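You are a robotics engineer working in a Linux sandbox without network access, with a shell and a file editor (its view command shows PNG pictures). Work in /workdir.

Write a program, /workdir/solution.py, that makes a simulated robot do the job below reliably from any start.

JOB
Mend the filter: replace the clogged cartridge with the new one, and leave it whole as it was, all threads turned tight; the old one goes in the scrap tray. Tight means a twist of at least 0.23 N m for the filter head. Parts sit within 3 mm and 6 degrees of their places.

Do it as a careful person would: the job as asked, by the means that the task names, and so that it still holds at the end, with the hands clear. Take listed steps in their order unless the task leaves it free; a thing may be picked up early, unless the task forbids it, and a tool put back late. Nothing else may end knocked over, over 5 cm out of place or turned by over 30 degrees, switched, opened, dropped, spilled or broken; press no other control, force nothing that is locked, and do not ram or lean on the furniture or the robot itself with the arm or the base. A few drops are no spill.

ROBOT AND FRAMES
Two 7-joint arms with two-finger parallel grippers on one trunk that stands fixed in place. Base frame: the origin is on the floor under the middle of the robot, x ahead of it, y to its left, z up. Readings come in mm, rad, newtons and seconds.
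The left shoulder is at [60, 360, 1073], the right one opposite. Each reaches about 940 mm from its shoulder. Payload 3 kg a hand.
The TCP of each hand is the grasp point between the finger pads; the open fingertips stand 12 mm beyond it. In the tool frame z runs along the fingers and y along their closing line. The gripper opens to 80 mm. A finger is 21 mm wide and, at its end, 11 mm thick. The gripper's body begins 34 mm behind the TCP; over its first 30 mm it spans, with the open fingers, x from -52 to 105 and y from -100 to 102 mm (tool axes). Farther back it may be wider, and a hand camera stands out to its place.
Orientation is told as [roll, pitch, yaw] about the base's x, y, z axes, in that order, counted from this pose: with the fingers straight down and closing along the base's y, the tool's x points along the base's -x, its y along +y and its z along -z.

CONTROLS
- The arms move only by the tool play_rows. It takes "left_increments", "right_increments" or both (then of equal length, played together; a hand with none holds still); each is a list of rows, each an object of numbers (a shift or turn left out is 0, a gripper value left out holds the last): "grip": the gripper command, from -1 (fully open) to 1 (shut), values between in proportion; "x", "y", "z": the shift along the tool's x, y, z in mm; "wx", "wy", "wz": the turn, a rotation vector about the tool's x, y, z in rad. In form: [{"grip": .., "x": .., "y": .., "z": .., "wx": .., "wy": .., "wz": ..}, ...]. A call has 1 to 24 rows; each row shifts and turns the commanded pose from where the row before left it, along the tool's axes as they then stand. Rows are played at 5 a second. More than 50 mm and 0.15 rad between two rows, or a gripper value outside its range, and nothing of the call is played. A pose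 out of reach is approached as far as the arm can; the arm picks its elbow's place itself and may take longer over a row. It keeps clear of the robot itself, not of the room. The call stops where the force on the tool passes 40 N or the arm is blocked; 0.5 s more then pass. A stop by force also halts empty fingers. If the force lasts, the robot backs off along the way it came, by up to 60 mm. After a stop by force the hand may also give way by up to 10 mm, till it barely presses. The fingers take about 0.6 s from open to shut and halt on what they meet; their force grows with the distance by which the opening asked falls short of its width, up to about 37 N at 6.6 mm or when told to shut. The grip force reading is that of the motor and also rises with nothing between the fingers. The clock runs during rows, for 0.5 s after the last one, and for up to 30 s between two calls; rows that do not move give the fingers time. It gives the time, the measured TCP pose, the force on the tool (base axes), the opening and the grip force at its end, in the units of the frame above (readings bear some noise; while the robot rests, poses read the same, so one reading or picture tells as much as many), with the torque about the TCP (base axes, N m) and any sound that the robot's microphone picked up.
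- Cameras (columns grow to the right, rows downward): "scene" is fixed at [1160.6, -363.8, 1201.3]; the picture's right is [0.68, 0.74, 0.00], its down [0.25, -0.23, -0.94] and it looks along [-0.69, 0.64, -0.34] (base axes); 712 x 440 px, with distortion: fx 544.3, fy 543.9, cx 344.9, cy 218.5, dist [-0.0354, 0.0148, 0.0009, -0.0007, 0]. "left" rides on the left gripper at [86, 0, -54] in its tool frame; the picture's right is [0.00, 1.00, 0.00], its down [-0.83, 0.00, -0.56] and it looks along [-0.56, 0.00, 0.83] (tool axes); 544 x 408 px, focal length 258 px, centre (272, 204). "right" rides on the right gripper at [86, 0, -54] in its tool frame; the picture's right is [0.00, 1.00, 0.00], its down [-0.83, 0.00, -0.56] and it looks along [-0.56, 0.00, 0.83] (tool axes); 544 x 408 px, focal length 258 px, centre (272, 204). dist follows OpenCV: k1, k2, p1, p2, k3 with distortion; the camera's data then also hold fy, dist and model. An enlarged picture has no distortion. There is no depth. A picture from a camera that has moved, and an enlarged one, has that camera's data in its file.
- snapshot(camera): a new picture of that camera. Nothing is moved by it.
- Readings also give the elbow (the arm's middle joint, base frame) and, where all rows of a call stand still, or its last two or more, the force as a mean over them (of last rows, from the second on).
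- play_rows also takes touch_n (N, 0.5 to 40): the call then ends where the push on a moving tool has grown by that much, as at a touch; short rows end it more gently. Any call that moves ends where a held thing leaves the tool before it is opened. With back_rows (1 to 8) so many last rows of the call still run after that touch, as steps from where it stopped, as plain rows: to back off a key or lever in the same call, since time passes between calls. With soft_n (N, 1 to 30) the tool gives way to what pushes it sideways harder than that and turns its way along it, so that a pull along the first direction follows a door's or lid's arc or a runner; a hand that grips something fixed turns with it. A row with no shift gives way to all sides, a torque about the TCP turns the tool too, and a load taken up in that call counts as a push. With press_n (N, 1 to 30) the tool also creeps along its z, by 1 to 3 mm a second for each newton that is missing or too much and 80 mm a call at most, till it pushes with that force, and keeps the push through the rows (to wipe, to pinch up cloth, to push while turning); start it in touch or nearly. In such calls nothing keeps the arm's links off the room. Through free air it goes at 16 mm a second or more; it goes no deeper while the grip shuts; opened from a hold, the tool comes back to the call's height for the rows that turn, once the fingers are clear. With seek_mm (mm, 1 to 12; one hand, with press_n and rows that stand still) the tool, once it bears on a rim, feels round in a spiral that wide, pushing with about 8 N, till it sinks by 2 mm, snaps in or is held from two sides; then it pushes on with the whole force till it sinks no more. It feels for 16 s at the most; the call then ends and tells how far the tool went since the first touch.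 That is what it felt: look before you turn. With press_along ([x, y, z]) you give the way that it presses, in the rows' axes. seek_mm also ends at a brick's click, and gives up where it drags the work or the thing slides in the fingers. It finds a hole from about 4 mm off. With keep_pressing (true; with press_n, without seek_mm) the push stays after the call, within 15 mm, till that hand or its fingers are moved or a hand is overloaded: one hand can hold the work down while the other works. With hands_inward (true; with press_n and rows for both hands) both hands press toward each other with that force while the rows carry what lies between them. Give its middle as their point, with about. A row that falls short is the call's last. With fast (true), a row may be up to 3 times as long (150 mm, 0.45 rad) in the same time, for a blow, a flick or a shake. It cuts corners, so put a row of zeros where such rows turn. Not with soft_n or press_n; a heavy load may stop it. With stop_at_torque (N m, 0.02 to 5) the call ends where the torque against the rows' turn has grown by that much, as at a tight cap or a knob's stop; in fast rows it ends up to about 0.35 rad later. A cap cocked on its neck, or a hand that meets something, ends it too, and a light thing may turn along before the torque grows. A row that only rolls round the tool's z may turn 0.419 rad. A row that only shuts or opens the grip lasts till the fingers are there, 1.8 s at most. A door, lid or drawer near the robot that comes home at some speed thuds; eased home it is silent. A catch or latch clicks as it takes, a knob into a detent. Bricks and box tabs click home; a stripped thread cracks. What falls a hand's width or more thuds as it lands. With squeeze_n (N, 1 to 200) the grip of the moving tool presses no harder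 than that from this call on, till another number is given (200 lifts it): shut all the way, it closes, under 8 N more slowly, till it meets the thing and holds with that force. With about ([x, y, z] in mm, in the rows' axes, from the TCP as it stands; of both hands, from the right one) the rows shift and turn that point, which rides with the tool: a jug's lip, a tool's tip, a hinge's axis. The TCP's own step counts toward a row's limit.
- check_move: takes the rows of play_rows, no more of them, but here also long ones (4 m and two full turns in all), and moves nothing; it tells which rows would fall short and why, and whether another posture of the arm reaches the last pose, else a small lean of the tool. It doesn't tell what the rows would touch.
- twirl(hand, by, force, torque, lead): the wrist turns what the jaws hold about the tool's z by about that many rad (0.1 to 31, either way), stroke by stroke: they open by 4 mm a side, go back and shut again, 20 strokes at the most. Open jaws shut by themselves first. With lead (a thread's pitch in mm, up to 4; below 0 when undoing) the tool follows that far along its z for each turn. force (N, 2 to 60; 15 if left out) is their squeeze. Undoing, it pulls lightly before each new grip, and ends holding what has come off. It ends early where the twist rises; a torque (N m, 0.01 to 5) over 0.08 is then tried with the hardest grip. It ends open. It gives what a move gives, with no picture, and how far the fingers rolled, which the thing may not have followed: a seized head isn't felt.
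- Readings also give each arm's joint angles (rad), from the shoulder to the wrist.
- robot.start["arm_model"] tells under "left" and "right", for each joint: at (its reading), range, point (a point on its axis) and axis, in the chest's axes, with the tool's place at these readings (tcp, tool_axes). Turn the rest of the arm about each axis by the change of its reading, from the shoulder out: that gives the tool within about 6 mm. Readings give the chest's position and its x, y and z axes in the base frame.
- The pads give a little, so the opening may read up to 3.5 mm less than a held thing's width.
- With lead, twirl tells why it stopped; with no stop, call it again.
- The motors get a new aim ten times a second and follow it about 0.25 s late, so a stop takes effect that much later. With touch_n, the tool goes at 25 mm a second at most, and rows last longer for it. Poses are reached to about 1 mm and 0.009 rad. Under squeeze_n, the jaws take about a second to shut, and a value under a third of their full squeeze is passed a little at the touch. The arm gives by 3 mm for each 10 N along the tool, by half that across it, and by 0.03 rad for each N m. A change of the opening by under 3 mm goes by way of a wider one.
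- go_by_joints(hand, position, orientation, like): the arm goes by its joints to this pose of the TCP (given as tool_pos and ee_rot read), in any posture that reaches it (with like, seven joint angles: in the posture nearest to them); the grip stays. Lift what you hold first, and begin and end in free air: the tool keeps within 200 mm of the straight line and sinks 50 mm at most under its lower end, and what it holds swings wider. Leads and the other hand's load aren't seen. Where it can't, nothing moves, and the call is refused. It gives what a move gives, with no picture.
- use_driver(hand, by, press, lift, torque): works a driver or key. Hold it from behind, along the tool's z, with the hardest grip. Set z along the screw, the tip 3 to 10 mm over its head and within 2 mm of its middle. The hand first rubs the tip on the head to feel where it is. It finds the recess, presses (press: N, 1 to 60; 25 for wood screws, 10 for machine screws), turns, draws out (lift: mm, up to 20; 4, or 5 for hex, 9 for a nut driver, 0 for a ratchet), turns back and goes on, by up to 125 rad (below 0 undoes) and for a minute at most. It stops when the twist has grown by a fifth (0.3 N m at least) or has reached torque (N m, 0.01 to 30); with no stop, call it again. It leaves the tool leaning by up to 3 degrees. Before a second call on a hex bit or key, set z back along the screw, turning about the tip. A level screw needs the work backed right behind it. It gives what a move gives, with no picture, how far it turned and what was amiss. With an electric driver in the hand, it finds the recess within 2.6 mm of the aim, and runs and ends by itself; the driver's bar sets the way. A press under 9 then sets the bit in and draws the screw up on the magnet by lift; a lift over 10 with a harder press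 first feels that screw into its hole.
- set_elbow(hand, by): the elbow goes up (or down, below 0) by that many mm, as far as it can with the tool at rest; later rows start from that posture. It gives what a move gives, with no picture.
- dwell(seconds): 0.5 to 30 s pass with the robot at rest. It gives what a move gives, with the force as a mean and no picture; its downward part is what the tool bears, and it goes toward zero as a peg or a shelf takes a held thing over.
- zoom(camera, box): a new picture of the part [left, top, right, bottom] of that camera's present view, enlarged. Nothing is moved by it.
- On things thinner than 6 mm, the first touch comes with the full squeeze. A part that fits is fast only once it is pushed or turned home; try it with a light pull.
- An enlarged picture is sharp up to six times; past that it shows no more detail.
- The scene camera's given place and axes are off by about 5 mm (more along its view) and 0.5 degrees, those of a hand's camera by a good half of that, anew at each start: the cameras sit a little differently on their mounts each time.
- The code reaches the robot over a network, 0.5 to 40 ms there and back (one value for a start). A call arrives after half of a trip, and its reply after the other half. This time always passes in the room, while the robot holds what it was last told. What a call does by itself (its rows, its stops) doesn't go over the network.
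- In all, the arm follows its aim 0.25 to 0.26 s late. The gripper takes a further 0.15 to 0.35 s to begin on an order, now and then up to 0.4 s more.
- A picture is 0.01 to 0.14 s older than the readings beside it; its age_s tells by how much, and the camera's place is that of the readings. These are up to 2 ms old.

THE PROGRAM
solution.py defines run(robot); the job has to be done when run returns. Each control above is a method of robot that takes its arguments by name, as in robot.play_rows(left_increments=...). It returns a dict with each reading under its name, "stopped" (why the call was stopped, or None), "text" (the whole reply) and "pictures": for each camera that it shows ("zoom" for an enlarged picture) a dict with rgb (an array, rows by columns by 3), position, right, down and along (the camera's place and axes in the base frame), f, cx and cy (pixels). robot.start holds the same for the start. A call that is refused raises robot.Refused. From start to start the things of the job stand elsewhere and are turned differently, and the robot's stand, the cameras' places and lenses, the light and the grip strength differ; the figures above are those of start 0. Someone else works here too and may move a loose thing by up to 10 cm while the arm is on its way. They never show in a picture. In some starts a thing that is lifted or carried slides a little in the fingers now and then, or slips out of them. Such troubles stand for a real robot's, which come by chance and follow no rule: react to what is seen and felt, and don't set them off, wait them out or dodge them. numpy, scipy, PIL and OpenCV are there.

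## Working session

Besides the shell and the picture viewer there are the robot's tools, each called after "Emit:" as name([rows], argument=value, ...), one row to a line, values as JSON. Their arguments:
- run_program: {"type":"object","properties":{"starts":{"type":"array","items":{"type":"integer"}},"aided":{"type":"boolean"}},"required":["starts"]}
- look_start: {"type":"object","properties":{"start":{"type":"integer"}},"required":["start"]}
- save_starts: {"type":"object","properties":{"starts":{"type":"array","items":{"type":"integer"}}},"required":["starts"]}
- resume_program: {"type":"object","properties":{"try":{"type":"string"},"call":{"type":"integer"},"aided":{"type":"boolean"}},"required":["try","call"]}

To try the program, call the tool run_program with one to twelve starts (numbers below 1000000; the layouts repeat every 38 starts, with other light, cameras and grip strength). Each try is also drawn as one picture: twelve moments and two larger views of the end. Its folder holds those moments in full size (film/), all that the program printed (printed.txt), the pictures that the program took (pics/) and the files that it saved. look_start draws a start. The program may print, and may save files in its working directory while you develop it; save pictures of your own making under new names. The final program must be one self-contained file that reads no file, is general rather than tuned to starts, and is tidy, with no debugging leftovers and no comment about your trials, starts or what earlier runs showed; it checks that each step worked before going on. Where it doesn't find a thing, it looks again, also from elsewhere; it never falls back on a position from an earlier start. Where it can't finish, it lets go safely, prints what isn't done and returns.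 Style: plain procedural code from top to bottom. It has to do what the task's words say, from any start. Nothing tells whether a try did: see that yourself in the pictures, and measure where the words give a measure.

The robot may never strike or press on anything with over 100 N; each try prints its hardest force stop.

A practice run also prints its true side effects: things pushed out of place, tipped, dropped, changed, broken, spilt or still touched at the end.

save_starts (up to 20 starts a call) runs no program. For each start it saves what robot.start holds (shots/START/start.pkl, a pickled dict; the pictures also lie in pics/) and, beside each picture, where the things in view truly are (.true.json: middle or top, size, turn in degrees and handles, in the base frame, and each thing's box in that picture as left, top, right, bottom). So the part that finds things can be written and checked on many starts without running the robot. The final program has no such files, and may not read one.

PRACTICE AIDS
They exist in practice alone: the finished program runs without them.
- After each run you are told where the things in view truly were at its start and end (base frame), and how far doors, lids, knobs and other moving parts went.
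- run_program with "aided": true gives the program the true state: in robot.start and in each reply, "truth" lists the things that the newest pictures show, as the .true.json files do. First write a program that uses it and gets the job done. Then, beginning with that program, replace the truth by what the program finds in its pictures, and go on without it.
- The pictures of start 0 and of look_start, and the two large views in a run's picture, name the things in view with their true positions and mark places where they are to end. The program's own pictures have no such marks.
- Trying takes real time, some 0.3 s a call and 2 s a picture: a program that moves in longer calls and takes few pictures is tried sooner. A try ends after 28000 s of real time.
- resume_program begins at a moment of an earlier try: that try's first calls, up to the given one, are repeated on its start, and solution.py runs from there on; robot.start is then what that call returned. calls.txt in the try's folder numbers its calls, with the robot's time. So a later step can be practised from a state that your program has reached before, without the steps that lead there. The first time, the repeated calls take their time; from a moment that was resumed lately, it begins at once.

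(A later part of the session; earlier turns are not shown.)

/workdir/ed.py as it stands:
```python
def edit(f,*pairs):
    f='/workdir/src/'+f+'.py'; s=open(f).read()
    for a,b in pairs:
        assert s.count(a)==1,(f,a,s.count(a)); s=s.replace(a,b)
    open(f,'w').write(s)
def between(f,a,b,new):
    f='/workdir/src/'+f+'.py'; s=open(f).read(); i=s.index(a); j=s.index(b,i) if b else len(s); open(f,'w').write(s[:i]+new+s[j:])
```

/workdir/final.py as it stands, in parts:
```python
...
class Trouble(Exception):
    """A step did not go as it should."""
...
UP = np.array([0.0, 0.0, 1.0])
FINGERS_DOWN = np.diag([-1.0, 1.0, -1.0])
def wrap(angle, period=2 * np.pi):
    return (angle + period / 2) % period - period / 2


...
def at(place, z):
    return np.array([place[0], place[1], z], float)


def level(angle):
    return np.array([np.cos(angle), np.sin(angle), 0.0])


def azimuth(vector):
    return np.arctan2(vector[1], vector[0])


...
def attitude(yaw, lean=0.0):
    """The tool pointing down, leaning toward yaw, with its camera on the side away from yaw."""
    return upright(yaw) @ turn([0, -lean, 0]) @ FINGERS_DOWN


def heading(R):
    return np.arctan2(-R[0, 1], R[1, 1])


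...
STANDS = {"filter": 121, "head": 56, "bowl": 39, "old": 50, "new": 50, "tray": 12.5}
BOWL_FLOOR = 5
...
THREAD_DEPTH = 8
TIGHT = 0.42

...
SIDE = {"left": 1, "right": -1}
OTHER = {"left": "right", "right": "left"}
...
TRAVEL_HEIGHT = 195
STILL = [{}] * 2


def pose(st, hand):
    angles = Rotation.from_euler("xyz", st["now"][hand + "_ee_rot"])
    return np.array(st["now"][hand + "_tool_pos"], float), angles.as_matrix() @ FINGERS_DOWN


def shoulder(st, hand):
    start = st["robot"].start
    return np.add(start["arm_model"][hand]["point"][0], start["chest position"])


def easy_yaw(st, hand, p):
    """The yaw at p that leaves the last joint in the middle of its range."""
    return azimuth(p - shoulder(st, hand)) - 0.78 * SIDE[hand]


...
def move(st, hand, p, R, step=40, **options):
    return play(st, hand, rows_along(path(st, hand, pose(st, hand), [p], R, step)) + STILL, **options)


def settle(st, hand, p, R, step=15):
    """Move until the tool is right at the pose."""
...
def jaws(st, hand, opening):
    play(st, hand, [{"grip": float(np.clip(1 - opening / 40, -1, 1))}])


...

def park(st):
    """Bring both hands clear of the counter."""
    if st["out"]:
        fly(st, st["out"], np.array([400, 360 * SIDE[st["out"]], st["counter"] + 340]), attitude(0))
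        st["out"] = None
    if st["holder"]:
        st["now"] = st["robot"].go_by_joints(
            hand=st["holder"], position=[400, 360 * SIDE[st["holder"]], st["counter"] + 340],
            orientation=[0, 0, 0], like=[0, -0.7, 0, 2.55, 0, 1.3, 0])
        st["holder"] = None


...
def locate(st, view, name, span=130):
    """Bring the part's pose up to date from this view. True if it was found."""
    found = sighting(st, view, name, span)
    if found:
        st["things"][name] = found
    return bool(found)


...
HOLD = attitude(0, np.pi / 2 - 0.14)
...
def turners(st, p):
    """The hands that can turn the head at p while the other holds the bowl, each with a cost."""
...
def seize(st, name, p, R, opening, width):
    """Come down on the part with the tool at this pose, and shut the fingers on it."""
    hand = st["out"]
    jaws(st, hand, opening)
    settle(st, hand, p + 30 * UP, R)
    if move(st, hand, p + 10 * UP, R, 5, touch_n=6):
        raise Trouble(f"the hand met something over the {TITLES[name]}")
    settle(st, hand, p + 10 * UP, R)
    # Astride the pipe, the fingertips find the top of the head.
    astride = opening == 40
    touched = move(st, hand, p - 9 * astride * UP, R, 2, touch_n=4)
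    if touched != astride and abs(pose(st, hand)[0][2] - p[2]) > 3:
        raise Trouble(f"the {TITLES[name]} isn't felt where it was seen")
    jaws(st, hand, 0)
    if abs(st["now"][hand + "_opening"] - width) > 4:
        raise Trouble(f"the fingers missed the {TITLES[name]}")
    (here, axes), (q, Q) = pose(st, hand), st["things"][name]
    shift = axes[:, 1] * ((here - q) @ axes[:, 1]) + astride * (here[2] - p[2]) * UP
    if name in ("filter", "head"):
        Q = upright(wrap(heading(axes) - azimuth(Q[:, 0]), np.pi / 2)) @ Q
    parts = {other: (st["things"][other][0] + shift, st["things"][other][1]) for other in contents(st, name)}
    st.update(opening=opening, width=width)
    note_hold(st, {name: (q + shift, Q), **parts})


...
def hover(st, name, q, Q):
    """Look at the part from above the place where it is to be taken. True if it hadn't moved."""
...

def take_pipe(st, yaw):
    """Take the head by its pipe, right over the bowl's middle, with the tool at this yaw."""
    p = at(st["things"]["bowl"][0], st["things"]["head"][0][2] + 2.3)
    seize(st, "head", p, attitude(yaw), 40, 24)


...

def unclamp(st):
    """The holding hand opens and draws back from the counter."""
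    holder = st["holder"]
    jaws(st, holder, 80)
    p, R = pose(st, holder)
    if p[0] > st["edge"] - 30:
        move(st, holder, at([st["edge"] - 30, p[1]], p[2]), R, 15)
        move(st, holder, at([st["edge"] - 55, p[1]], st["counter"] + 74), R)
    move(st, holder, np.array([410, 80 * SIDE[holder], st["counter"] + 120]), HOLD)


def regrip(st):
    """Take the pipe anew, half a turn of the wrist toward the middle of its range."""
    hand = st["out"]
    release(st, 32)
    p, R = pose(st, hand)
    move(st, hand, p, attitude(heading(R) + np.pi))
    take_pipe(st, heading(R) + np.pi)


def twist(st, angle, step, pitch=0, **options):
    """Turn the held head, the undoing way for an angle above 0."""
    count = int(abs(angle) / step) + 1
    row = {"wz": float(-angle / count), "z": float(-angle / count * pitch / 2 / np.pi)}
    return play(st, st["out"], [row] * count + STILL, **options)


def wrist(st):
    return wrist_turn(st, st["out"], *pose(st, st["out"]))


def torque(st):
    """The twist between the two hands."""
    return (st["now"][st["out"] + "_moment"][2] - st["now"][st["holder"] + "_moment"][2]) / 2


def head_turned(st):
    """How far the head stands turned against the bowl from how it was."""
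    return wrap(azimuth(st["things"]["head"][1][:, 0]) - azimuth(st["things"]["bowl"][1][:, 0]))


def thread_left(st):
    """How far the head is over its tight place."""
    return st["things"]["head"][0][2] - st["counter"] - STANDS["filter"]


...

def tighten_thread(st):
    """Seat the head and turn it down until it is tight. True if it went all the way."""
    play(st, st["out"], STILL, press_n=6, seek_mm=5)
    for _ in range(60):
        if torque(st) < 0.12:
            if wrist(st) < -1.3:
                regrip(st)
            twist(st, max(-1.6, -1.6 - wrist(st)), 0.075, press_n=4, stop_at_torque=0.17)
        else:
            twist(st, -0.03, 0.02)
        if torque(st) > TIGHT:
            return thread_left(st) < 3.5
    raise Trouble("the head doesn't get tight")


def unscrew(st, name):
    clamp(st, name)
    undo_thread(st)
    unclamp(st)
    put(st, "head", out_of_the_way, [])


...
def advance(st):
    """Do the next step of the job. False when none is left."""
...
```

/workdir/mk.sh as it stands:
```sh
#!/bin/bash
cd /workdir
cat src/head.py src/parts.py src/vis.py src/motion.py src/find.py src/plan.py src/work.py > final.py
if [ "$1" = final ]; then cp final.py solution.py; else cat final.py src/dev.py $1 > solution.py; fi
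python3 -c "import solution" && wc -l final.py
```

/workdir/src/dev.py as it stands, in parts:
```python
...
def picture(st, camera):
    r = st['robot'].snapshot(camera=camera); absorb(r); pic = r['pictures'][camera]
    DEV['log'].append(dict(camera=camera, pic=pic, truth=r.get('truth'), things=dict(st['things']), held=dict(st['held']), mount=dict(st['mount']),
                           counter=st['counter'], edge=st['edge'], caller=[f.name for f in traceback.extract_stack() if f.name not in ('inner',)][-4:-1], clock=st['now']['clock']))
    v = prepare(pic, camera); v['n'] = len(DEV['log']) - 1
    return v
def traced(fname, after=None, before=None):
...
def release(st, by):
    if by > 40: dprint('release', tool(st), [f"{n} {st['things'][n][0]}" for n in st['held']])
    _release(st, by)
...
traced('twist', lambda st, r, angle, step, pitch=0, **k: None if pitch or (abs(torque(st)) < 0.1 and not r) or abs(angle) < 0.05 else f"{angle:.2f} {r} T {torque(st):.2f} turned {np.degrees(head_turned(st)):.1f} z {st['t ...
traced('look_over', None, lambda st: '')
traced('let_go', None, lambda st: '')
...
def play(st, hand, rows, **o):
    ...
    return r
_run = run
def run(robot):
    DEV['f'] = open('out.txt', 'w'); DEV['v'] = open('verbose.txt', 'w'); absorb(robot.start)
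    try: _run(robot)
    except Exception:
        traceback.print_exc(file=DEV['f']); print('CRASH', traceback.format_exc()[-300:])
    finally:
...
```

```bash
cd /workdir && python3 - <<'E'
from ed import *
between('work','def take_pipe','def unclamp','''def take_pipe(st, name, middle, yaw):
    """Take the head by its pipe, right over the bowl's middle, with the tool at this yaw."""
    seize(st, name, at(middle, st["things"][name][0][2] + 2.3), attitude(yaw), 40, 24)


def clamp(st, name):
    """One hand holds the bowl from the front, the other the head's pipe from above."""
    things, counter = st["things"], st["counter"]
    p, R = things[name]
    turner = turners(st, p)[0][1]
    holder = OTHER[turner]
    park(st)
    swing_to(st, holder, [410, 80 * SIDE[holder], counter + 120], HOLD, ELBOW_IN)
    st.update(holder=holder, out=turner)
    over = at(p - 60 * level(azimuth(p - shoulder(st, turner))), counter + 290)
    swing_to(st, turner, over, attitude(easy_yaw(st, turner, p)), ELBOW_OUT)
    move(st, holder, at(p - [100, 0, 0], counter + 70), HOLD)
    yaw = easy_yaw(st, turner, p) + wrap(azimuth(R[:, 0]) - easy_yaw(st, turner, p), np.pi)
    if not hover(st, name, np.zeros(3), R.T @ attitude(yaw)):
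        raise Trouble("something was moved")
    p = things[name][0]
    grasp = np.array([min(p[0] - 3, st["edge"] + 48), p[1], counter + 44])
    settle(st, holder, grasp - [57, 0, 0], HOLD, 30)
    if move(st, holder, grasp, HOLD, 5, touch_n=8):
        raise Trouble("the holding hand met something")
    settle(st, holder, grasp, HOLD)
    jaws(st, holder, 0)
    if abs(st["now"][holder + "_opening"] - 55) > 3 or not locate(st, picture(st, turner), name):
        raise Trouble("the holding hand missed the bowl")
    p, R = things[name]
    middle = np.array([p[0], pose(st, holder)[0][1], counter + STANDS["bowl"]])
    take_pipe(st, name, middle, yaw + wrap(azimuth(R[:, 0]) - yaw, np.pi))
    if name == "filter":
        p, R = things.pop("filter")
        things.update(head=(p, R), bowl=(p, R), old=(at(middle, counter + BOWL_FLOOR + STANDS["old"]), R))
        st.update(home=st["home"] or (p, R), held={"head": st["held"]["filter"]})
    things["bowl"] = middle, things["bowl"][1]


''')
between('work','def regrip','def twist','''def regrip(st):
    """Take the pipe anew, half a turn of the wrist toward the middle of its range."""
    release(st, 32)
    twist(st, -np.pi * np.sign(wrist(st)), 0.4)
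    yaw, pipe = heading(pose(st, st["out"])[1]), azimuth(st["things"]["head"][1][:, 0])
    take_pipe(st, "head", st["things"]["bowl"][0], yaw + wrap(pipe - yaw, np.pi))


''')
between('work','def tighten_thread','def unscrew','''def tighten_thread(st):
    """Seat the head and turn it down until it is tight. True if it went all the way."""
    play(st, st["out"], STILL, press_n=6, seek_mm=5)
    for _ in range(22):
        if wrist(st) < -1.3:
            regrip(st)
        stopped = twist(st, max(-1.6, -1.6 - wrist(st)), 0.075, press_n=4, stop_at_torque=0.17)
        if (stopped or torque(st) > 0.1) and nip_up(st):
            return thread_left(st) < 3.5
    raise Trouble("the head doesn't get tight")


''')
edit('work',('def tighten_thread','''def nip_up(st):
    """Turn on in small steps for as long as the thread resists. True once it is tight."""
    torques = []
    while len(torques) < 4 or max(torques[-4:]) > 0.07 and len(torques) < 30:
        twist(st, -0.025, 0.02)
        torques.append(torque(st))
        if torques[-1] > TIGHT:
            return True
    return False


def tighten_thread'''),
('''    settle(st, hand, p + 30 * UP, R)
    if move(st, hand, p + 10''','''    move(st, hand, p + 30 * UP, R, 15)
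    if move(st, hand, p + 10'''),
('"""Turn the held head, the undoing way for an angle above 0."""','"""Roll the tool, the undoing way for an angle above 0."""'),
('''    row = {"wz": float(-angle / count), "z": float(-angle / count * pitch / 2 / np.pi)}
''','''    row = {"wz": float(-angle / count), "z": float(-angle / count * pitch / 2 / np.pi)}
'''))
edit('motion',('''def park(st):''','''def swing_to(st, hand, p, R, posture):
    """Take the empty hand to this pose by the joints, in the posture nearest to the one given."""
    angles = Rotation.from_matrix(R @ FINGERS_DOWN).as_euler("xyz")
    st["now"] = st["robot"].go_by_joints(hand=hand, position=list(map(float, p)), orientation=angles.tolist(), like=posture)


def park(st):'''),
('''        st["now"] = st["robot"].go_by_joints(
            hand=st["holder"], position=[400, 360 * SIDE[st["holder"]], st["counter"] + 340],
            orientation=[0, 0, 0], like=[0, -0.7, 0, 2.55, 0, 1.3, 0])
''','''        swing_to(st, st["holder"], [400, 360 * SIDE[st["holder"]], st["counter"] + 340], attitude(0), ELBOW_UP)
'''),
('''STILL = [{}] * 2
''','''STILL = [{}] * 2

# Postures, as joint angles of either arm: at rest, holding from the front and turning from above.
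ELBOW_UP = [0, -0.7, 0, 2.55, 0, 1.3, 0]
ELBOW_IN = [1.5, 0.2, -0.45, 2.72, -2.03, 1.23, -3.31]
ELBOW_OUT = [-0.15, 0.5, 0.85, 1.9, -0.45, 1.05, -0.5]
'''))
edit('parts',('TIGHT = 0.42','TIGHT = 0.4'))
s=open('src/dev.py').read()
s=s.replace("traced('look_over'","traced('nip_up', lambda st, r: f\"{r} T {torque(st):.2f} turned {np.degrees(head_turned(st)):.1f}\")\ntraced('look_over'")
s=s.replace("_run = run\n","_run = run\n_adv = advance\ndef advance(st):\n    if st['now']['clock'] > 1300: raise SystemError('too long')\n    return _adv(st)\n")
open('src/dev.py','w').write(s)
E
./mk.sh; python3 -c "
from final import *
print(Rotation.from_matrix(HOLD @ FINGERS_DOWN).as_euler('xyz'))"
```

```text
1240 final.py
[ 0.         -1.43079633  0.        ]
```

Emit:
run_program(starts=[22,23,24,25,26,27], aided=true)

```text
start 22: the program ran to its end; ended at 1339 s after 707 calls; force stops 0; side effects: none; picture: runs/019_start22/film.png
truly, at the start (base frame, mm): filter bowl middle [712.0, 133.0, 819.0], turned -91.0 degrees; new cartridge middle [886.0, 141.0, 830.0], turned -40.0 degrees; filter head middle [712.0, 133.0, 879.0], turned -91.0 degrees; tray top [807.0, -61.0, 784.0], turned -95.0 degrees; scrap tray middle [807.0, -61.0, 792.0], turned -95.0 degrees
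truly, at the end (base frame, mm): filter bowl middle [679.0, 43.0, 819.0], turned -91.0 degrees; filter head middle [679.0, 43.0, 879.0], turned -85.0 degrees; clogged cartridge middle [805.0, -63.0, 834.0], turned -92.0 degrees; tray top [807.0, -61.0, 784.0], turned -95.0 degrees; scrap tray middle [807.0, -61.0, 792.0], turned -95.0 degrees; lid middle [980.0, 300.0, 828.0], turned -90.0 degrees; hairbrush middle [1060.0, 179.0, 800.0], turned 172.0 degrees; body butter jar middle [980.0, 300.0, 805.0], turned -90.0 degrees
truly, parts that move: right upper drawer slides from 0 (shut) to 410 (open) mm: 0 at the start, 0 to 0 on the way, 0 at the end; counter cupboard door turns from 0 (shut) to 105 (open) degrees: 0 at the start, 0 to 0 on the way, 0 at the end
CRASH        ~~~~^^^^^^^
  File "solution.py", line 1226, in run
    if not advance(st):
           ~~~~~~~^^^^
  File "solution.py", line 1341, in advance
    if st['now']['clock'] > 1300: raise SystemError('too long')
                                  ^^^^^^^^^^^^^^^^^^^^^^^^^^^^^
SystemError: too long

start 23: the program ran to its end; ended at 1175 s after 662 calls; force stops 0; side effects: none; picture: runs/019_start23/film.png
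truly, at the start (base frame, mm): filter bowl middle [671.0, 260.0, 819.0], turned -88.0 degrees; new cartridge middle [811.0, 108.0, 830.0], turned 114.0 degrees; filter head middle [671.0, 260.0, 879.0], turned -88.0 degrees; tray top [682.0, 53.0, 784.0], turned -148.0 degrees; scrap tray middle [682.0, 53.0, 792.0], turned -148.0 degrees
truly, at the end (base frame, mm): filter bowl middle [669.0, 258.0, 819.0], turned -96.0 degrees; filter head middle [669.0, 258.0, 879.0], turned -89.0 degrees; clogged cartridge middle [681.0, 52.0, 834.0], turned -68.0 degrees; tray top [682.0, 53.0, 784.0], turned -148.0 degrees
truly, parts that move: right upper drawer slides from 0 (shut) to 410 (open) mm: 0 at the start, 0 to 0 on the way, 0 at the end; counter cupboard door turns from 0 (shut) to 105 (open) degrees: 0 at the start, 0 to 0 on the way, 0 at the end
Looking again, since a part slipped out of the fingers
Looking again, since a part slipped out of the fingers
Looking again, since a part slipped out of the fingers
Looking again, since a part slipped out of the fingers

start 24: the program ran to its end; ended at 688 s after 378 calls; force stops 0; side effects: none; picture: runs/019_start24/film.png
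truly, at the start (base frame, mm): filter bowl middle [703.0, 142.0, 819.0], turned -107.0 degrees; new cartridge middle [547.0, 39.0, 830.0], turned 36.0 degrees; filter head middle [703.0, 142.0, 879.0], turned -107.0 degrees; tray top [677.0, -22.0, 784.0], turned -140.0 degrees; scrap tray middle [677.0, -22.0, 792.0], turned -140.0 degrees; lid middle [830.0, 300.0, 828.0], turned -90.0 degrees
truly, at the end (base frame, mm): filter bowl middle [702.0, 142.0, 819.0], turned -112.0 degrees; filter head middle [702.0, 142.0, 879.0], turned -107.0 degrees; clogged cartridge middle [676.0, -24.0, 834.0], turned -112.0 degrees; tray top [677.0, -22.0, 784.0], turned -140.0 degrees
truly, parts that move: right upper drawer slides from 0 (shut) to 410 (open) mm: 0 at the start, 0 to 0 on the way, 0 at the end; counter cupboard door turns from 0 (shut) to 105 (open) degrees: 0 at the start, 0 to 0 on the way, 0 at the end

start 25: the program ran to its end; ended at 811 s after 474 calls; force stops 0; side effects: none; picture: runs/019_start25/film.png
truly, at the start (base frame, mm): filter bowl middle [819.0, 208.0, 819.0], turned -52.0 degrees; new cartridge middle [719.0, 121.0, 830.0], turned 3.0 degrees; filter head middle [819.0, 208.0, 879.0], turned -52.0 degrees; tray top [766.0, -8.0, 784.0], turned -22.0 degrees; scrap tray middle [766.0, -8.0, 792.0], turned -22.0 degrees
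truly, at the end (base frame, mm): filter bowl middle [819.0, 208.0, 819.0], turned -52.0 degrees; filter head middle [819.0, 208.0, 879.0], turned -52.0 degrees; clogged cartridge middle [764.0, -10.0, 834.0], turned -39.0 degrees; tray top [766.0, -8.0, 784.0], turned -22.0 degrees
truly, parts that move: right upper drawer slides from 0 (shut) to 410 (open) mm: 0 at the start, 0 to 0 on the way, 0 at the end; counter cupboard door turns from 0 (shut) to 105 (open) degrees: 0 at the start, 0 to 0 on the way, 0 at the end
Looking again, since a part slipped out of the fingers
Looking again, since there is no way to take the clogged cartridge

start 26: the program ran to its end; ended at 678 s after 372 calls; force stops 0; side effects: none; picture: runs/019_start26/film.png
truly, at the start (base frame, mm): filter bowl middle [771.0, 93.0, 819.0], turned -64.0 degrees; new cartridge middle [671.0, 78.0, 830.0], turned 23.0 degrees; filter head middle [771.0, 93.0, 879.0], turned -64.0 degrees; tray top [765.0, -29.0, 784.0], turned 11.0 degrees; scrap tray middle [765.0, -29.0, 792.0], turned 11.0 degrees
truly, at the end (base frame, mm): filter bowl middle [771.0, 92.0, 819.0], turned -66.0 degrees; filter head middle [771.0, 92.0, 879.0], turned -64.0 degrees; clogged cartridge middle [764.0, -31.0, 834.0], turned -68.0 degrees; tray top [765.0, -29.0, 784.0], turned 11.0 degrees
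truly, parts that move: right upper drawer slides from 0 (shut) to 410 (open) mm: 0 at the start, 0 to 0 on the way, 0 at the end; counter cupboard door turns from 0 (shut) to 105 (open) degrees: 0 at the start, 0 to 0 on the way, 0 at the end

start 27: the program ran to its end; ended at 703 s after 380 calls; force stops 0; side effects: none; picture: runs/019_start27/film.png
truly, at the start (base frame, mm): filter bowl middle [755.0, 102.0, 819.0], turned -96.0 degrees; new cartridge middle [762.0, 191.0, 830.0], turned 40.0 degrees; filter head middle [755.0, 102.0, 879.0], turned -96.0 degrees; tray top [710.0, -15.0, 784.0], turned 0.0 degrees; scrap tray middle [710.0, -15.0, 792.0], turned 0.0 degrees
truly, at the end (base frame, mm): filter bowl middle [755.0, 102.0, 819.0], turned -100.0 degrees; filter head middle [755.0, 102.0, 879.0], turned -96.0 degrees; clogged cartridge middle [710.0, -16.0, 834.0], turned -90.0 degrees; tray top [710.0, -15.0, 784.0], turned 0.0 degrees
truly, parts that move: counter cupboard door turns from 0 (shut) to 105 (open) degrees: 0 at the start, 0 to 0 on the way, 0 at the end; right upper drawer slides from 0 (shut) to 410 (open) mm: 0 at the start, 0 to 0 on the way, 0 at the end
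```

```bash
cd /workdir && cut -c1-200 runs/019_start22/out.txt; for s in 23 24 25 26 27; do echo == $s; grep -E "tighten|nip_up|twist|!!|<<<<|NOT|STOP|SLID|NONE|NO |clamp|SOUND" runs/019_start$s/out.txt | cut -c1-170; done
```

```text
   0.0  survey 
   0.0   first_sight counter 782.5 tray [800.  -66.7 795. ] err [-7.  -5.7  3. ] dyaw 5.0 tilt 0/0 <<<< | filter [701.6 134.4 903.5] err [-10.4   1.4   2.5] dyaw -89.0 tilt 0/0 <<<< | new [883.1 140.3
  38.5   calibrate left counter 779.8 mount [1.4 1.6 4.9] [-0.1  0.1 -0. ] [711.5 133.4 900.8] err [-0.5  0.3 -0.2] dyaw -0.6 tilt 0/0 [0.89, 0.89] [4s]
  42.1   front_edge 633.5391649298286 
  43.6   front_edge 633.5391649298286 
  47.2   locate #5 new [885.8 140.7 829.8] err [-0.2 -0.3 -0.2] tilt 0/0 [1.0] 
  49.6   locate #6 tray [805.4 -60.1 792.3] err [-1.6  0.9  0.3] dyaw -0.1 tilt 0/0 [1.0] 
  53.6  survey bare 4030 scene [-1.7  1.3 -7.7] 
  53.6  shift filter at_the_edge
  59.0   locate #8 filter [711.4 132.9 900.8] err [-0.6 -0.2 -0.2] dyaw -0.3 tilt 0/0 [0.86] 
  70.8   seize filter l [712.1 132.8 903.3] yaw -1.60 lean 0.00 w 24.2 dz 0.2 
  70.8   route to [680.5  40.  903.1] n 9 z [17, 17, 17] 
  74.2   slide #11 filter [680.3  39.1 918.5] err [0.3 0.1 0.5] dyaw -0.6 tilt 0/0 True True [ 0.  -0.  -0.1] [-0.2 -0.3 -0. ] 
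  81.3   release l [680.8  39.4 903.4] yaw -1.60 lean 0.00 w 24.2 ['filter [680.8  39.4 901.1]']
  85.5   locate #12 filter [680.1  40.3 900.8] err [-0.9  1.3 -0.2] dyaw -0.3 tilt 0/0 [0.82] 
 101.1  calibrate right counter 779.8 mount [ 0.3 -0.5  3.3] [ 0. -0. -0.] [680.4  38.7 900.8] err [-0.6 -0.3 -0.2] dyaw 0.2 tilt 0/0 [0.8, 0.79] [3s]
 101.1  clamp filter
 123.1   locate #16 filter [680.   40.3 900.8] err [-1.   1.3 -0.2] dyaw -0.7 tilt 0/0 [0.84] 
 135.8   locate #18 filter [679.7  41.5 900.8] err [-0.3  0.5 -0.2] dyaw -0.4 tilt 0/0 [0.84] 
 148.6  clamp r [676.7  41.2 823.3] yaw -0.00 lean 1.43 w 54.7 elbows 442 
 148.6  undo_thread 
 284.5  undo_thread l [679.6  41.2 928.9] yaw 0.32 lean 0.01 w 24.1 turned 109 
 290.9  route to [723.5 148.6 838.1] n 15 z [119, 119, 119, 28, 28] 
 297.9  slide #20 head [725.3 149.8 853.7] err [-0.7  1.9  1.7] dyaw 0.0 tilt 0/3 True True [ 0.9 -1.3  0.6] [-0.6  0.7  0.2] 
 302.4  release l [723.1 149.2 840.6] yaw -1.60 lean 0.01 w 24.1 ['head [723.2 150.6 838.3]']
 306.5  locate #21 head [723.9 149.9 835.8] err [-1.1  0.9 -0.2] dyaw -0.3 tilt 0/0 [0.86] 
 306.5  shift old in_the_tray
 323.0   locate #22 old [679.6  40.  834.8] err [-1.4 -0.  -0.2] tilt 0/0 [1.0] 
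 336.4   seize old r [680.2  40.4 874.7] yaw 0.39 lean 0.26 w 41.2 dz 0.9 
 336.4   route to [806.1 -59.8 873.7] n 13 z [89, 89, 36, 36, 36] 
 343.3   slide #25 old [805.2 -58.7 870. ] err [-0.8 -0.7  0. ] tilt 0/0 False True [ 0.7  0.2 -0.5] [0.3 2.  0.2] 
 343.3   locate #25 tray [804.4 -62.4 792.3] err [-2.6 -1.4  0.3] dyaw 0.2 tilt 0/0 [0.68] 
 348.2   release r [806.3 -62.9 874.1] yaw 0.42 lean 0.25 w 41.2 ['old [805.6 -63.2 834.2]']
 352.3   locate #26 old [804.5 -63.5 833.8] err [-0.5 -0.5 -0.2] tilt 0/0 [1.0] 
 352.3  shift new in_the_bowl
 363.8   locate #27 new [885.2 141.5 829.8] err [-0.8  0.5 -0.2] tilt 0/0 [1.0] 
 377.1   seize new l [885.4 141.9 870.1] yaw -0.39 lean 0.49 w 41.2 dz 1.3 
 377.1   route to [679.7  40.7 875.1] n 18 z [12, 12, 12, 12, 87, 87] 
 384.2   slide #30 new [679.   40.  922.1] err [ 0.   1.  -0.9] tilt 0/1 True True [-0.2 -0.2  0.4] [0.1 1.4 0. ] 
 384.2   locate #30 bowl [676.9  42.6 818.8] err [-3.1  1.6 -0.2] tilt 0/0 [0.32, 0.31] 
 399.1   release l [680.7  42.3 874.6] yaw -0.39 lean 0.49 w 41.2 ['new [680.7  42.3 834.3]']
 403.4   locate #31 new [679.6  42.3 834.8] err [-1.4  0.3 -0.2] tilt 0/0 [1.0] 
 403.4   locate #31 bowl [678.5  42.1 818.8] err [-1.5  1.1 -0.2] tilt 0/0 [0.49] 
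 403.4  shift head on_the_bowl
 412.0   locate #32 head [723.8 150.  835.8] err [-1.2  1.  -0.2] dyaw -0.2 tilt 0/0 [0.86] 
 424.8   seize head l [724.7 150.9 838.2] yaw -1.61 lean 0.00 w 23.8 dz 0.1 
 424.8   route to [678.4  43.  911.1] n 16 z [-56, -56, -45, 19, 46, 46] 
 431.7   slide #35 head [677.8  42.2 956.6] err [-0.2  1.1  0.6] dyaw -0.6 tilt 0/0 True True [-0.5 -0.2  0.1] [-0.  -0.2 -0.1] 
 431.7   locate #35 bowl [679.3  42.8 818.8] err [-0.7  1.8 -0.2] tilt 0/0 [0.48] 
 437.3   release l [679.1  43.  911.1] yaw -1.56 lean 0.00 w 23.8 ['head [679.1  42.1 908.8]']
 441.5   locate #36 head [678.6  42.3 908.8] err [-0.4  1.3 -0.2] dyaw -0.7 tilt 0/0 [0.85] 
 441.5  clamp head
 456.4   locate #37 head [678.6  42.3 908.9] err [-0.4  1.4 -0.1] dyaw -0.6 tilt 0/0 [0.84] 
 465.7   locate #39 head [678.7  43.2 909. ] err [-0.3  1.3 -0. ] dyaw -0.4 tilt 0/0 [0.84] 
 477.8  clamp r [675.6  42.5 824. ] yaw 0.00 lean 1.44 w 54.8 elbows 459 
 477.8  tighten_thread turned 1.8 z 908.7
 494.9   seek l [679.3  39.2 911.1] yaw -1.51 lean 0.00 w 24.1 turned 4.8
 644.8   STOP stopped in row 22 (left hand): the torque grew by the amount asked; the commanded pose is now the measured one
 644.8   twist -1.60 True T -0.17 turned 20.7 z 901.2 
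 659.5   nip_up True T 0.43 turned 5.6 
 659.5  tighten_thread True elbows 432 torque 0.43 z 901.1 turned 5.6 
 659.5  undo_thread 
 799.5  undo_thread l [677.5  43.1 929.7] yaw 0.31 lean 0.00 w 24.0 turned 109 
 806.2  tighten_thread turned 2.1 z 909.0
 823.4   seek l [679.5  38.9 910.9] yaw -1.52 lean 0.00 w 24.0 turned 4.3
 978.0   STOP stopped in row 22 (left hand): the torque grew by the amount asked; the commanded pose is now the measured one
 978.0   twist -1.60 True T -0.18 turned 20.8 z 901.2 
 991.5   nip_up True T 0.41 turned 7.4 
 991.5  tighten_thread True elbows 416 torque 0.41 z 901.1 turned 7.4 
 991.5  undo_thread 
1132.5  undo_thread l [679.   43.5 927.9] yaw 0.32 lean 0.00 w 24.3 turned 110 
1139.2  tighten_thread turned 1.9 z 909.0
1156.3   seek l [675.9  39.8 911.1] yaw -1.55 lean 0.01 w 24.3 turned 2.8
1312.9   STOP stopped in row 22 (left hand): the torque grew by the amount asked; the commanded pose is now the measured one
1312.9   twist -1.60 True T -0.16 turned 20.6 z 901.3 
1327.7   nip_up True T 0.46 turned 5.5 
1327.7  tighten_thread True elbows 418 torque 0.46 z 901.1 turned 5.5 
1327.7  release l [678.6  43.5 903.4] yaw -1.50 lean 0.00 w 23.8 ['head [678.9  38.9 901.1]']
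Traceback (most recent call last):
  File "solution.py", line 1345, in run
    try: _run(robot)
         ~~~~^^^^^^^
  File "solution.py", line 1226, in run
    if not advance(st):
           ~~~~~~~^^^^
  File "solution.py", line 1341, in advance
    if st['now']['clock'] > 1300: raise SystemError('too long')
                                  ^^^^^^^^^^^^^^^^^^^^^^^^^^^^^
SystemError: too long
1338.7  END cpu 25 pics 40 bowl [679.0, 42.0, 819.0] y-91.0 t0 | new [679.0, 42.0, 835.0] y-40.0 t0 | head [679.0, 42.0, 887.0] y-89.0 t0 | tray [807.0, -61.0, 792.0] y-95.0 t0 | old [805.0, -63.0, 83
== 23
   0.0   first_sight counter 782.5 tray [666.7  50.  795. ] err [-15.3  -3.    3. ] dyaw 13.0 tilt 0/0 <<<< | filter [669.4 263.4 903.5] err [-1.6  3.4  2.5] dyaw 88.0 ti
  71.8   !! shift Trouble('a part slipped out of the fingers')
  99.2   !! shift Trouble('a part slipped out of the fingers')
 130.6   slide #23 filter [ 633.1 -101.1  916.6] err [ 0.3 -2.7 -1.4] dyaw 0.7 tilt 2/0 True True [-1.9 -0.4  1.3] [-0.1 -1.7 -0.5] SLID
 153.4  clamp filter
 196.6  clamp l [629.2 -96.9 824.2] yaw 0.00 lean 1.43 w 55.1 elbows 490 
 371.9   !! shift Trouble('a part slipped out of the fingers')
 393.2   locate #41 old [633.  -98.1 829.8] err [ 1.  -1.1 -5.2] tilt 0/0 <<<< [0.74] 
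 458.1   slide #50 new [627.1 -97.2 918.2] err [-0.9 -1.2 -3.8] tilt 3/0 <<<< True True [ 1.7 -1.   3.3] [-0.2 -2.7  0.3] SLID
 516.6   !! shift Trouble('a part slipped out of the fingers')
 581.5  clamp head
 621.3  clamp l [630.6 -96.2 823.5] yaw -0.00 lean 1.43 w 55.2 elbows 492 
 621.3  tighten_thread turned 2.7 z 908.5
 783.0   STOP stopped in row 9 (right hand): the torque grew by the amount asked; the commanded pose is now the measured one
 783.0   twist -1.60 True T -0.11 turned 22.7 z 901.3 
 798.7   nip_up True T 0.42 turned 6.0 
 798.7  tighten_thread True elbows 425 torque 0.42 z 901.3 turned 6.0 
 934.2  tighten_thread turned 1.8 z 909.0
1098.6   STOP stopped in row 10 (right hand): the torque grew by the amount asked; the commanded pose is now the measured one
1098.6   twist -1.60 True T -0.17 turned 20.0 z 901.4 
1113.0   nip_up True T 0.43 turned 5.0 
1113.0  tighten_thread True elbows 417 torque 0.43 z 901.3 turned 5.0 
1156.6   slide #73 filter [672.5 262.  915.6] err [0.6 1.2 1.6] dyaw 0.2 tilt 1/1 True True [ 1.1  0.5 -0.8] [-0.3  0.7 -0.1] SLID
== 24
   0.0   first_sight counter 772.5 tray [666.7 -33.3 785. ] err [-10.3 -11.3  -7. ] dyaw 5.0 tilt 0/0 <<<< | filter [701.6 145.2 893.5] err [-1.4  3.2 -7.5] dyaw -73.0 ti
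  96.9  clamp filter
 138.1  clamp l [527.1 -91.2 824.1] yaw 0.00 lean 1.42 w 55.2 elbows 418 
 405.3  clamp head
 440.3  clamp l [527.9 -94.  824.4] yaw -0.00 lean 1.43 w 54.9 elbows 419 
 440.3  tighten_thread turned 2.0 z 908.6
 603.7   STOP stopped in row 18 (right hand): the torque grew by the amount asked; the commanded pose is now the measured one
 603.7   twist -1.60 True T -0.14 turned 18.5 z 901.2 
 620.9   nip_up True T 0.42 turned 0.7 
 620.9  tighten_thread True elbows 404 torque 0.42 z 901.1 turned 0.7 
== 25
   0.0   first_sight counter 772.5 tray [766.7 -16.7 785. ] err [ 0.7 -8.7 -7. ] dyaw -23.0 tilt 0/0 <<<< | filter [830.6 198.9 893.5] err [11.6 -9.1 -7.5] dyaw 52.0 tilt
  74.4   !! shift Trouble('a part slipped out of the fingers')
 105.5   slide #17 filter [680.  -68.3 941. ] err [-0.9  0.2 -0.9] dyaw 0.8 tilt 1/0 True True [-0.4 -0.3  0.6] [ 0.2 -1.2 -0.1] SLID
 133.5  clamp filter
 181.6  clamp l [676.2 -68.  823.3] yaw -0.00 lean 1.43 w 55.0 elbows 484 
 396.9   NOTICED old [763.5  -9.9 833.8] -> [759.6 -45.2 804.5] err [ -4.4 -35.2 -29.5] tilt 91/0 <<<<
 436.4   choose_way old NONE 
 436.4   choose_way old NONE 
 436.4   !! shift Trouble('there is no way to take the clogged cartridge')
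 490.6  clamp head
 531.5  clamp l [673.9 -71.1 824.3] yaw -0.01 lean 1.44 w 55.0 elbows 484 
 531.5  tighten_thread turned 1.8 z 908.6
 695.9   STOP stopped in row 3 (right hand): the torque grew by the amount asked; the commanded pose is now the measured one
 695.9   twist -1.60 True T -0.18 turned 22.3 z 901.2 
 717.2   nip_up True T 0.49 turned 1.9 
 717.2  tighten_thread True elbows 431 torque 0.49 z 901.1 turned 1.9 
 763.3   slide #56 filter [818.  208.5 919.5] err [-1.4  2.1  1.5] dyaw -0.1 tilt 2/0 True True [ 0.8  0.2 -0.9] [-0.2  1.9  0.1] SLID
== 26
   0.0   first_sight counter 772.5 tray [750.  -33.3 785. ] err [-15.   -4.3  -7. ] dyaw -11.0 tilt 0/0 <<<< | filter [766.1  91.4 893.5] err [-4.9 -1.6 -7.5] dyaw 64.0 t
  49.4   locate #6 tray [761.5 -26.9 792.3] err [-3.5  2.1  0.3] dyaw -0.5 tilt 0/0 <<<< [0.79] 
  96.5  clamp filter
 137.4  clamp l [632.3 -40.6 823.9] yaw 0.00 lean 1.43 w 54.9 elbows 471 
 278.3  slide #20 head [ 676.7 -172.6  851.3] err [ 1.3 -2.2 -1.7] dyaw 0.7 tilt 2/1 True True [ 2.4 -0.2  1.3] [-0.1 -1.7 -0.4] SLID
 400.9  clamp head
 435.1  clamp l [631.3 -42.6 823.6] yaw 0.00 lean 1.43 w 55.1 elbows 479 
 435.1  tighten_thread turned 1.1 z 908.6
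 442.9   STOP stopped in row 2 (right hand): it sank and bears again, or is held from two sides; the commanded pose is now the measure
 589.2   STOP stopped in row 7 (right hand): the torque grew by the amount asked; the commanded pose is now the measured one
 589.2   twist -1.60 True T -0.18 turned 20.1 z 901.2 
 610.4   nip_up True T 0.45 turned -1.9 
 610.4  tighten_thread True elbows 420 torque 0.45 z 901.1 turned -1.9 
== 27
   0.0   first_sight counter 782.5 tray [666.7 -16.7 795. ] err [-43.3  -1.7   3. ] dyaw -90.0 tilt 0/0 <<<< | filter [733.9 102.2 903.5] err [-21.1   0.2   2.5] dyaw -84
  95.5  clamp filter
 140.6  clamp l [628.8 117.6 823.9] yaw 0.00 lean 1.43 w 54.8 elbows 390 
 420.5  clamp head
 454.0  clamp l [627.6 117.1 823.6] yaw -0.01 lean 1.43 w 54.9 elbows 390 
 454.0  tighten_thread turned 1.5 z 908.7
 616.7   STOP stopped in row 17 (right hand): the torque grew by the amount asked; the commanded pose is now the measured one
 616.7   twist -1.60 True T -0.15 turned 21.8 z 901.4 
 635.4   nip_up True T 0.41 turned 2.4 
 635.4  tighten_thread True elbows 360 torque 0.41 z 901.4 turned 2.4 
```

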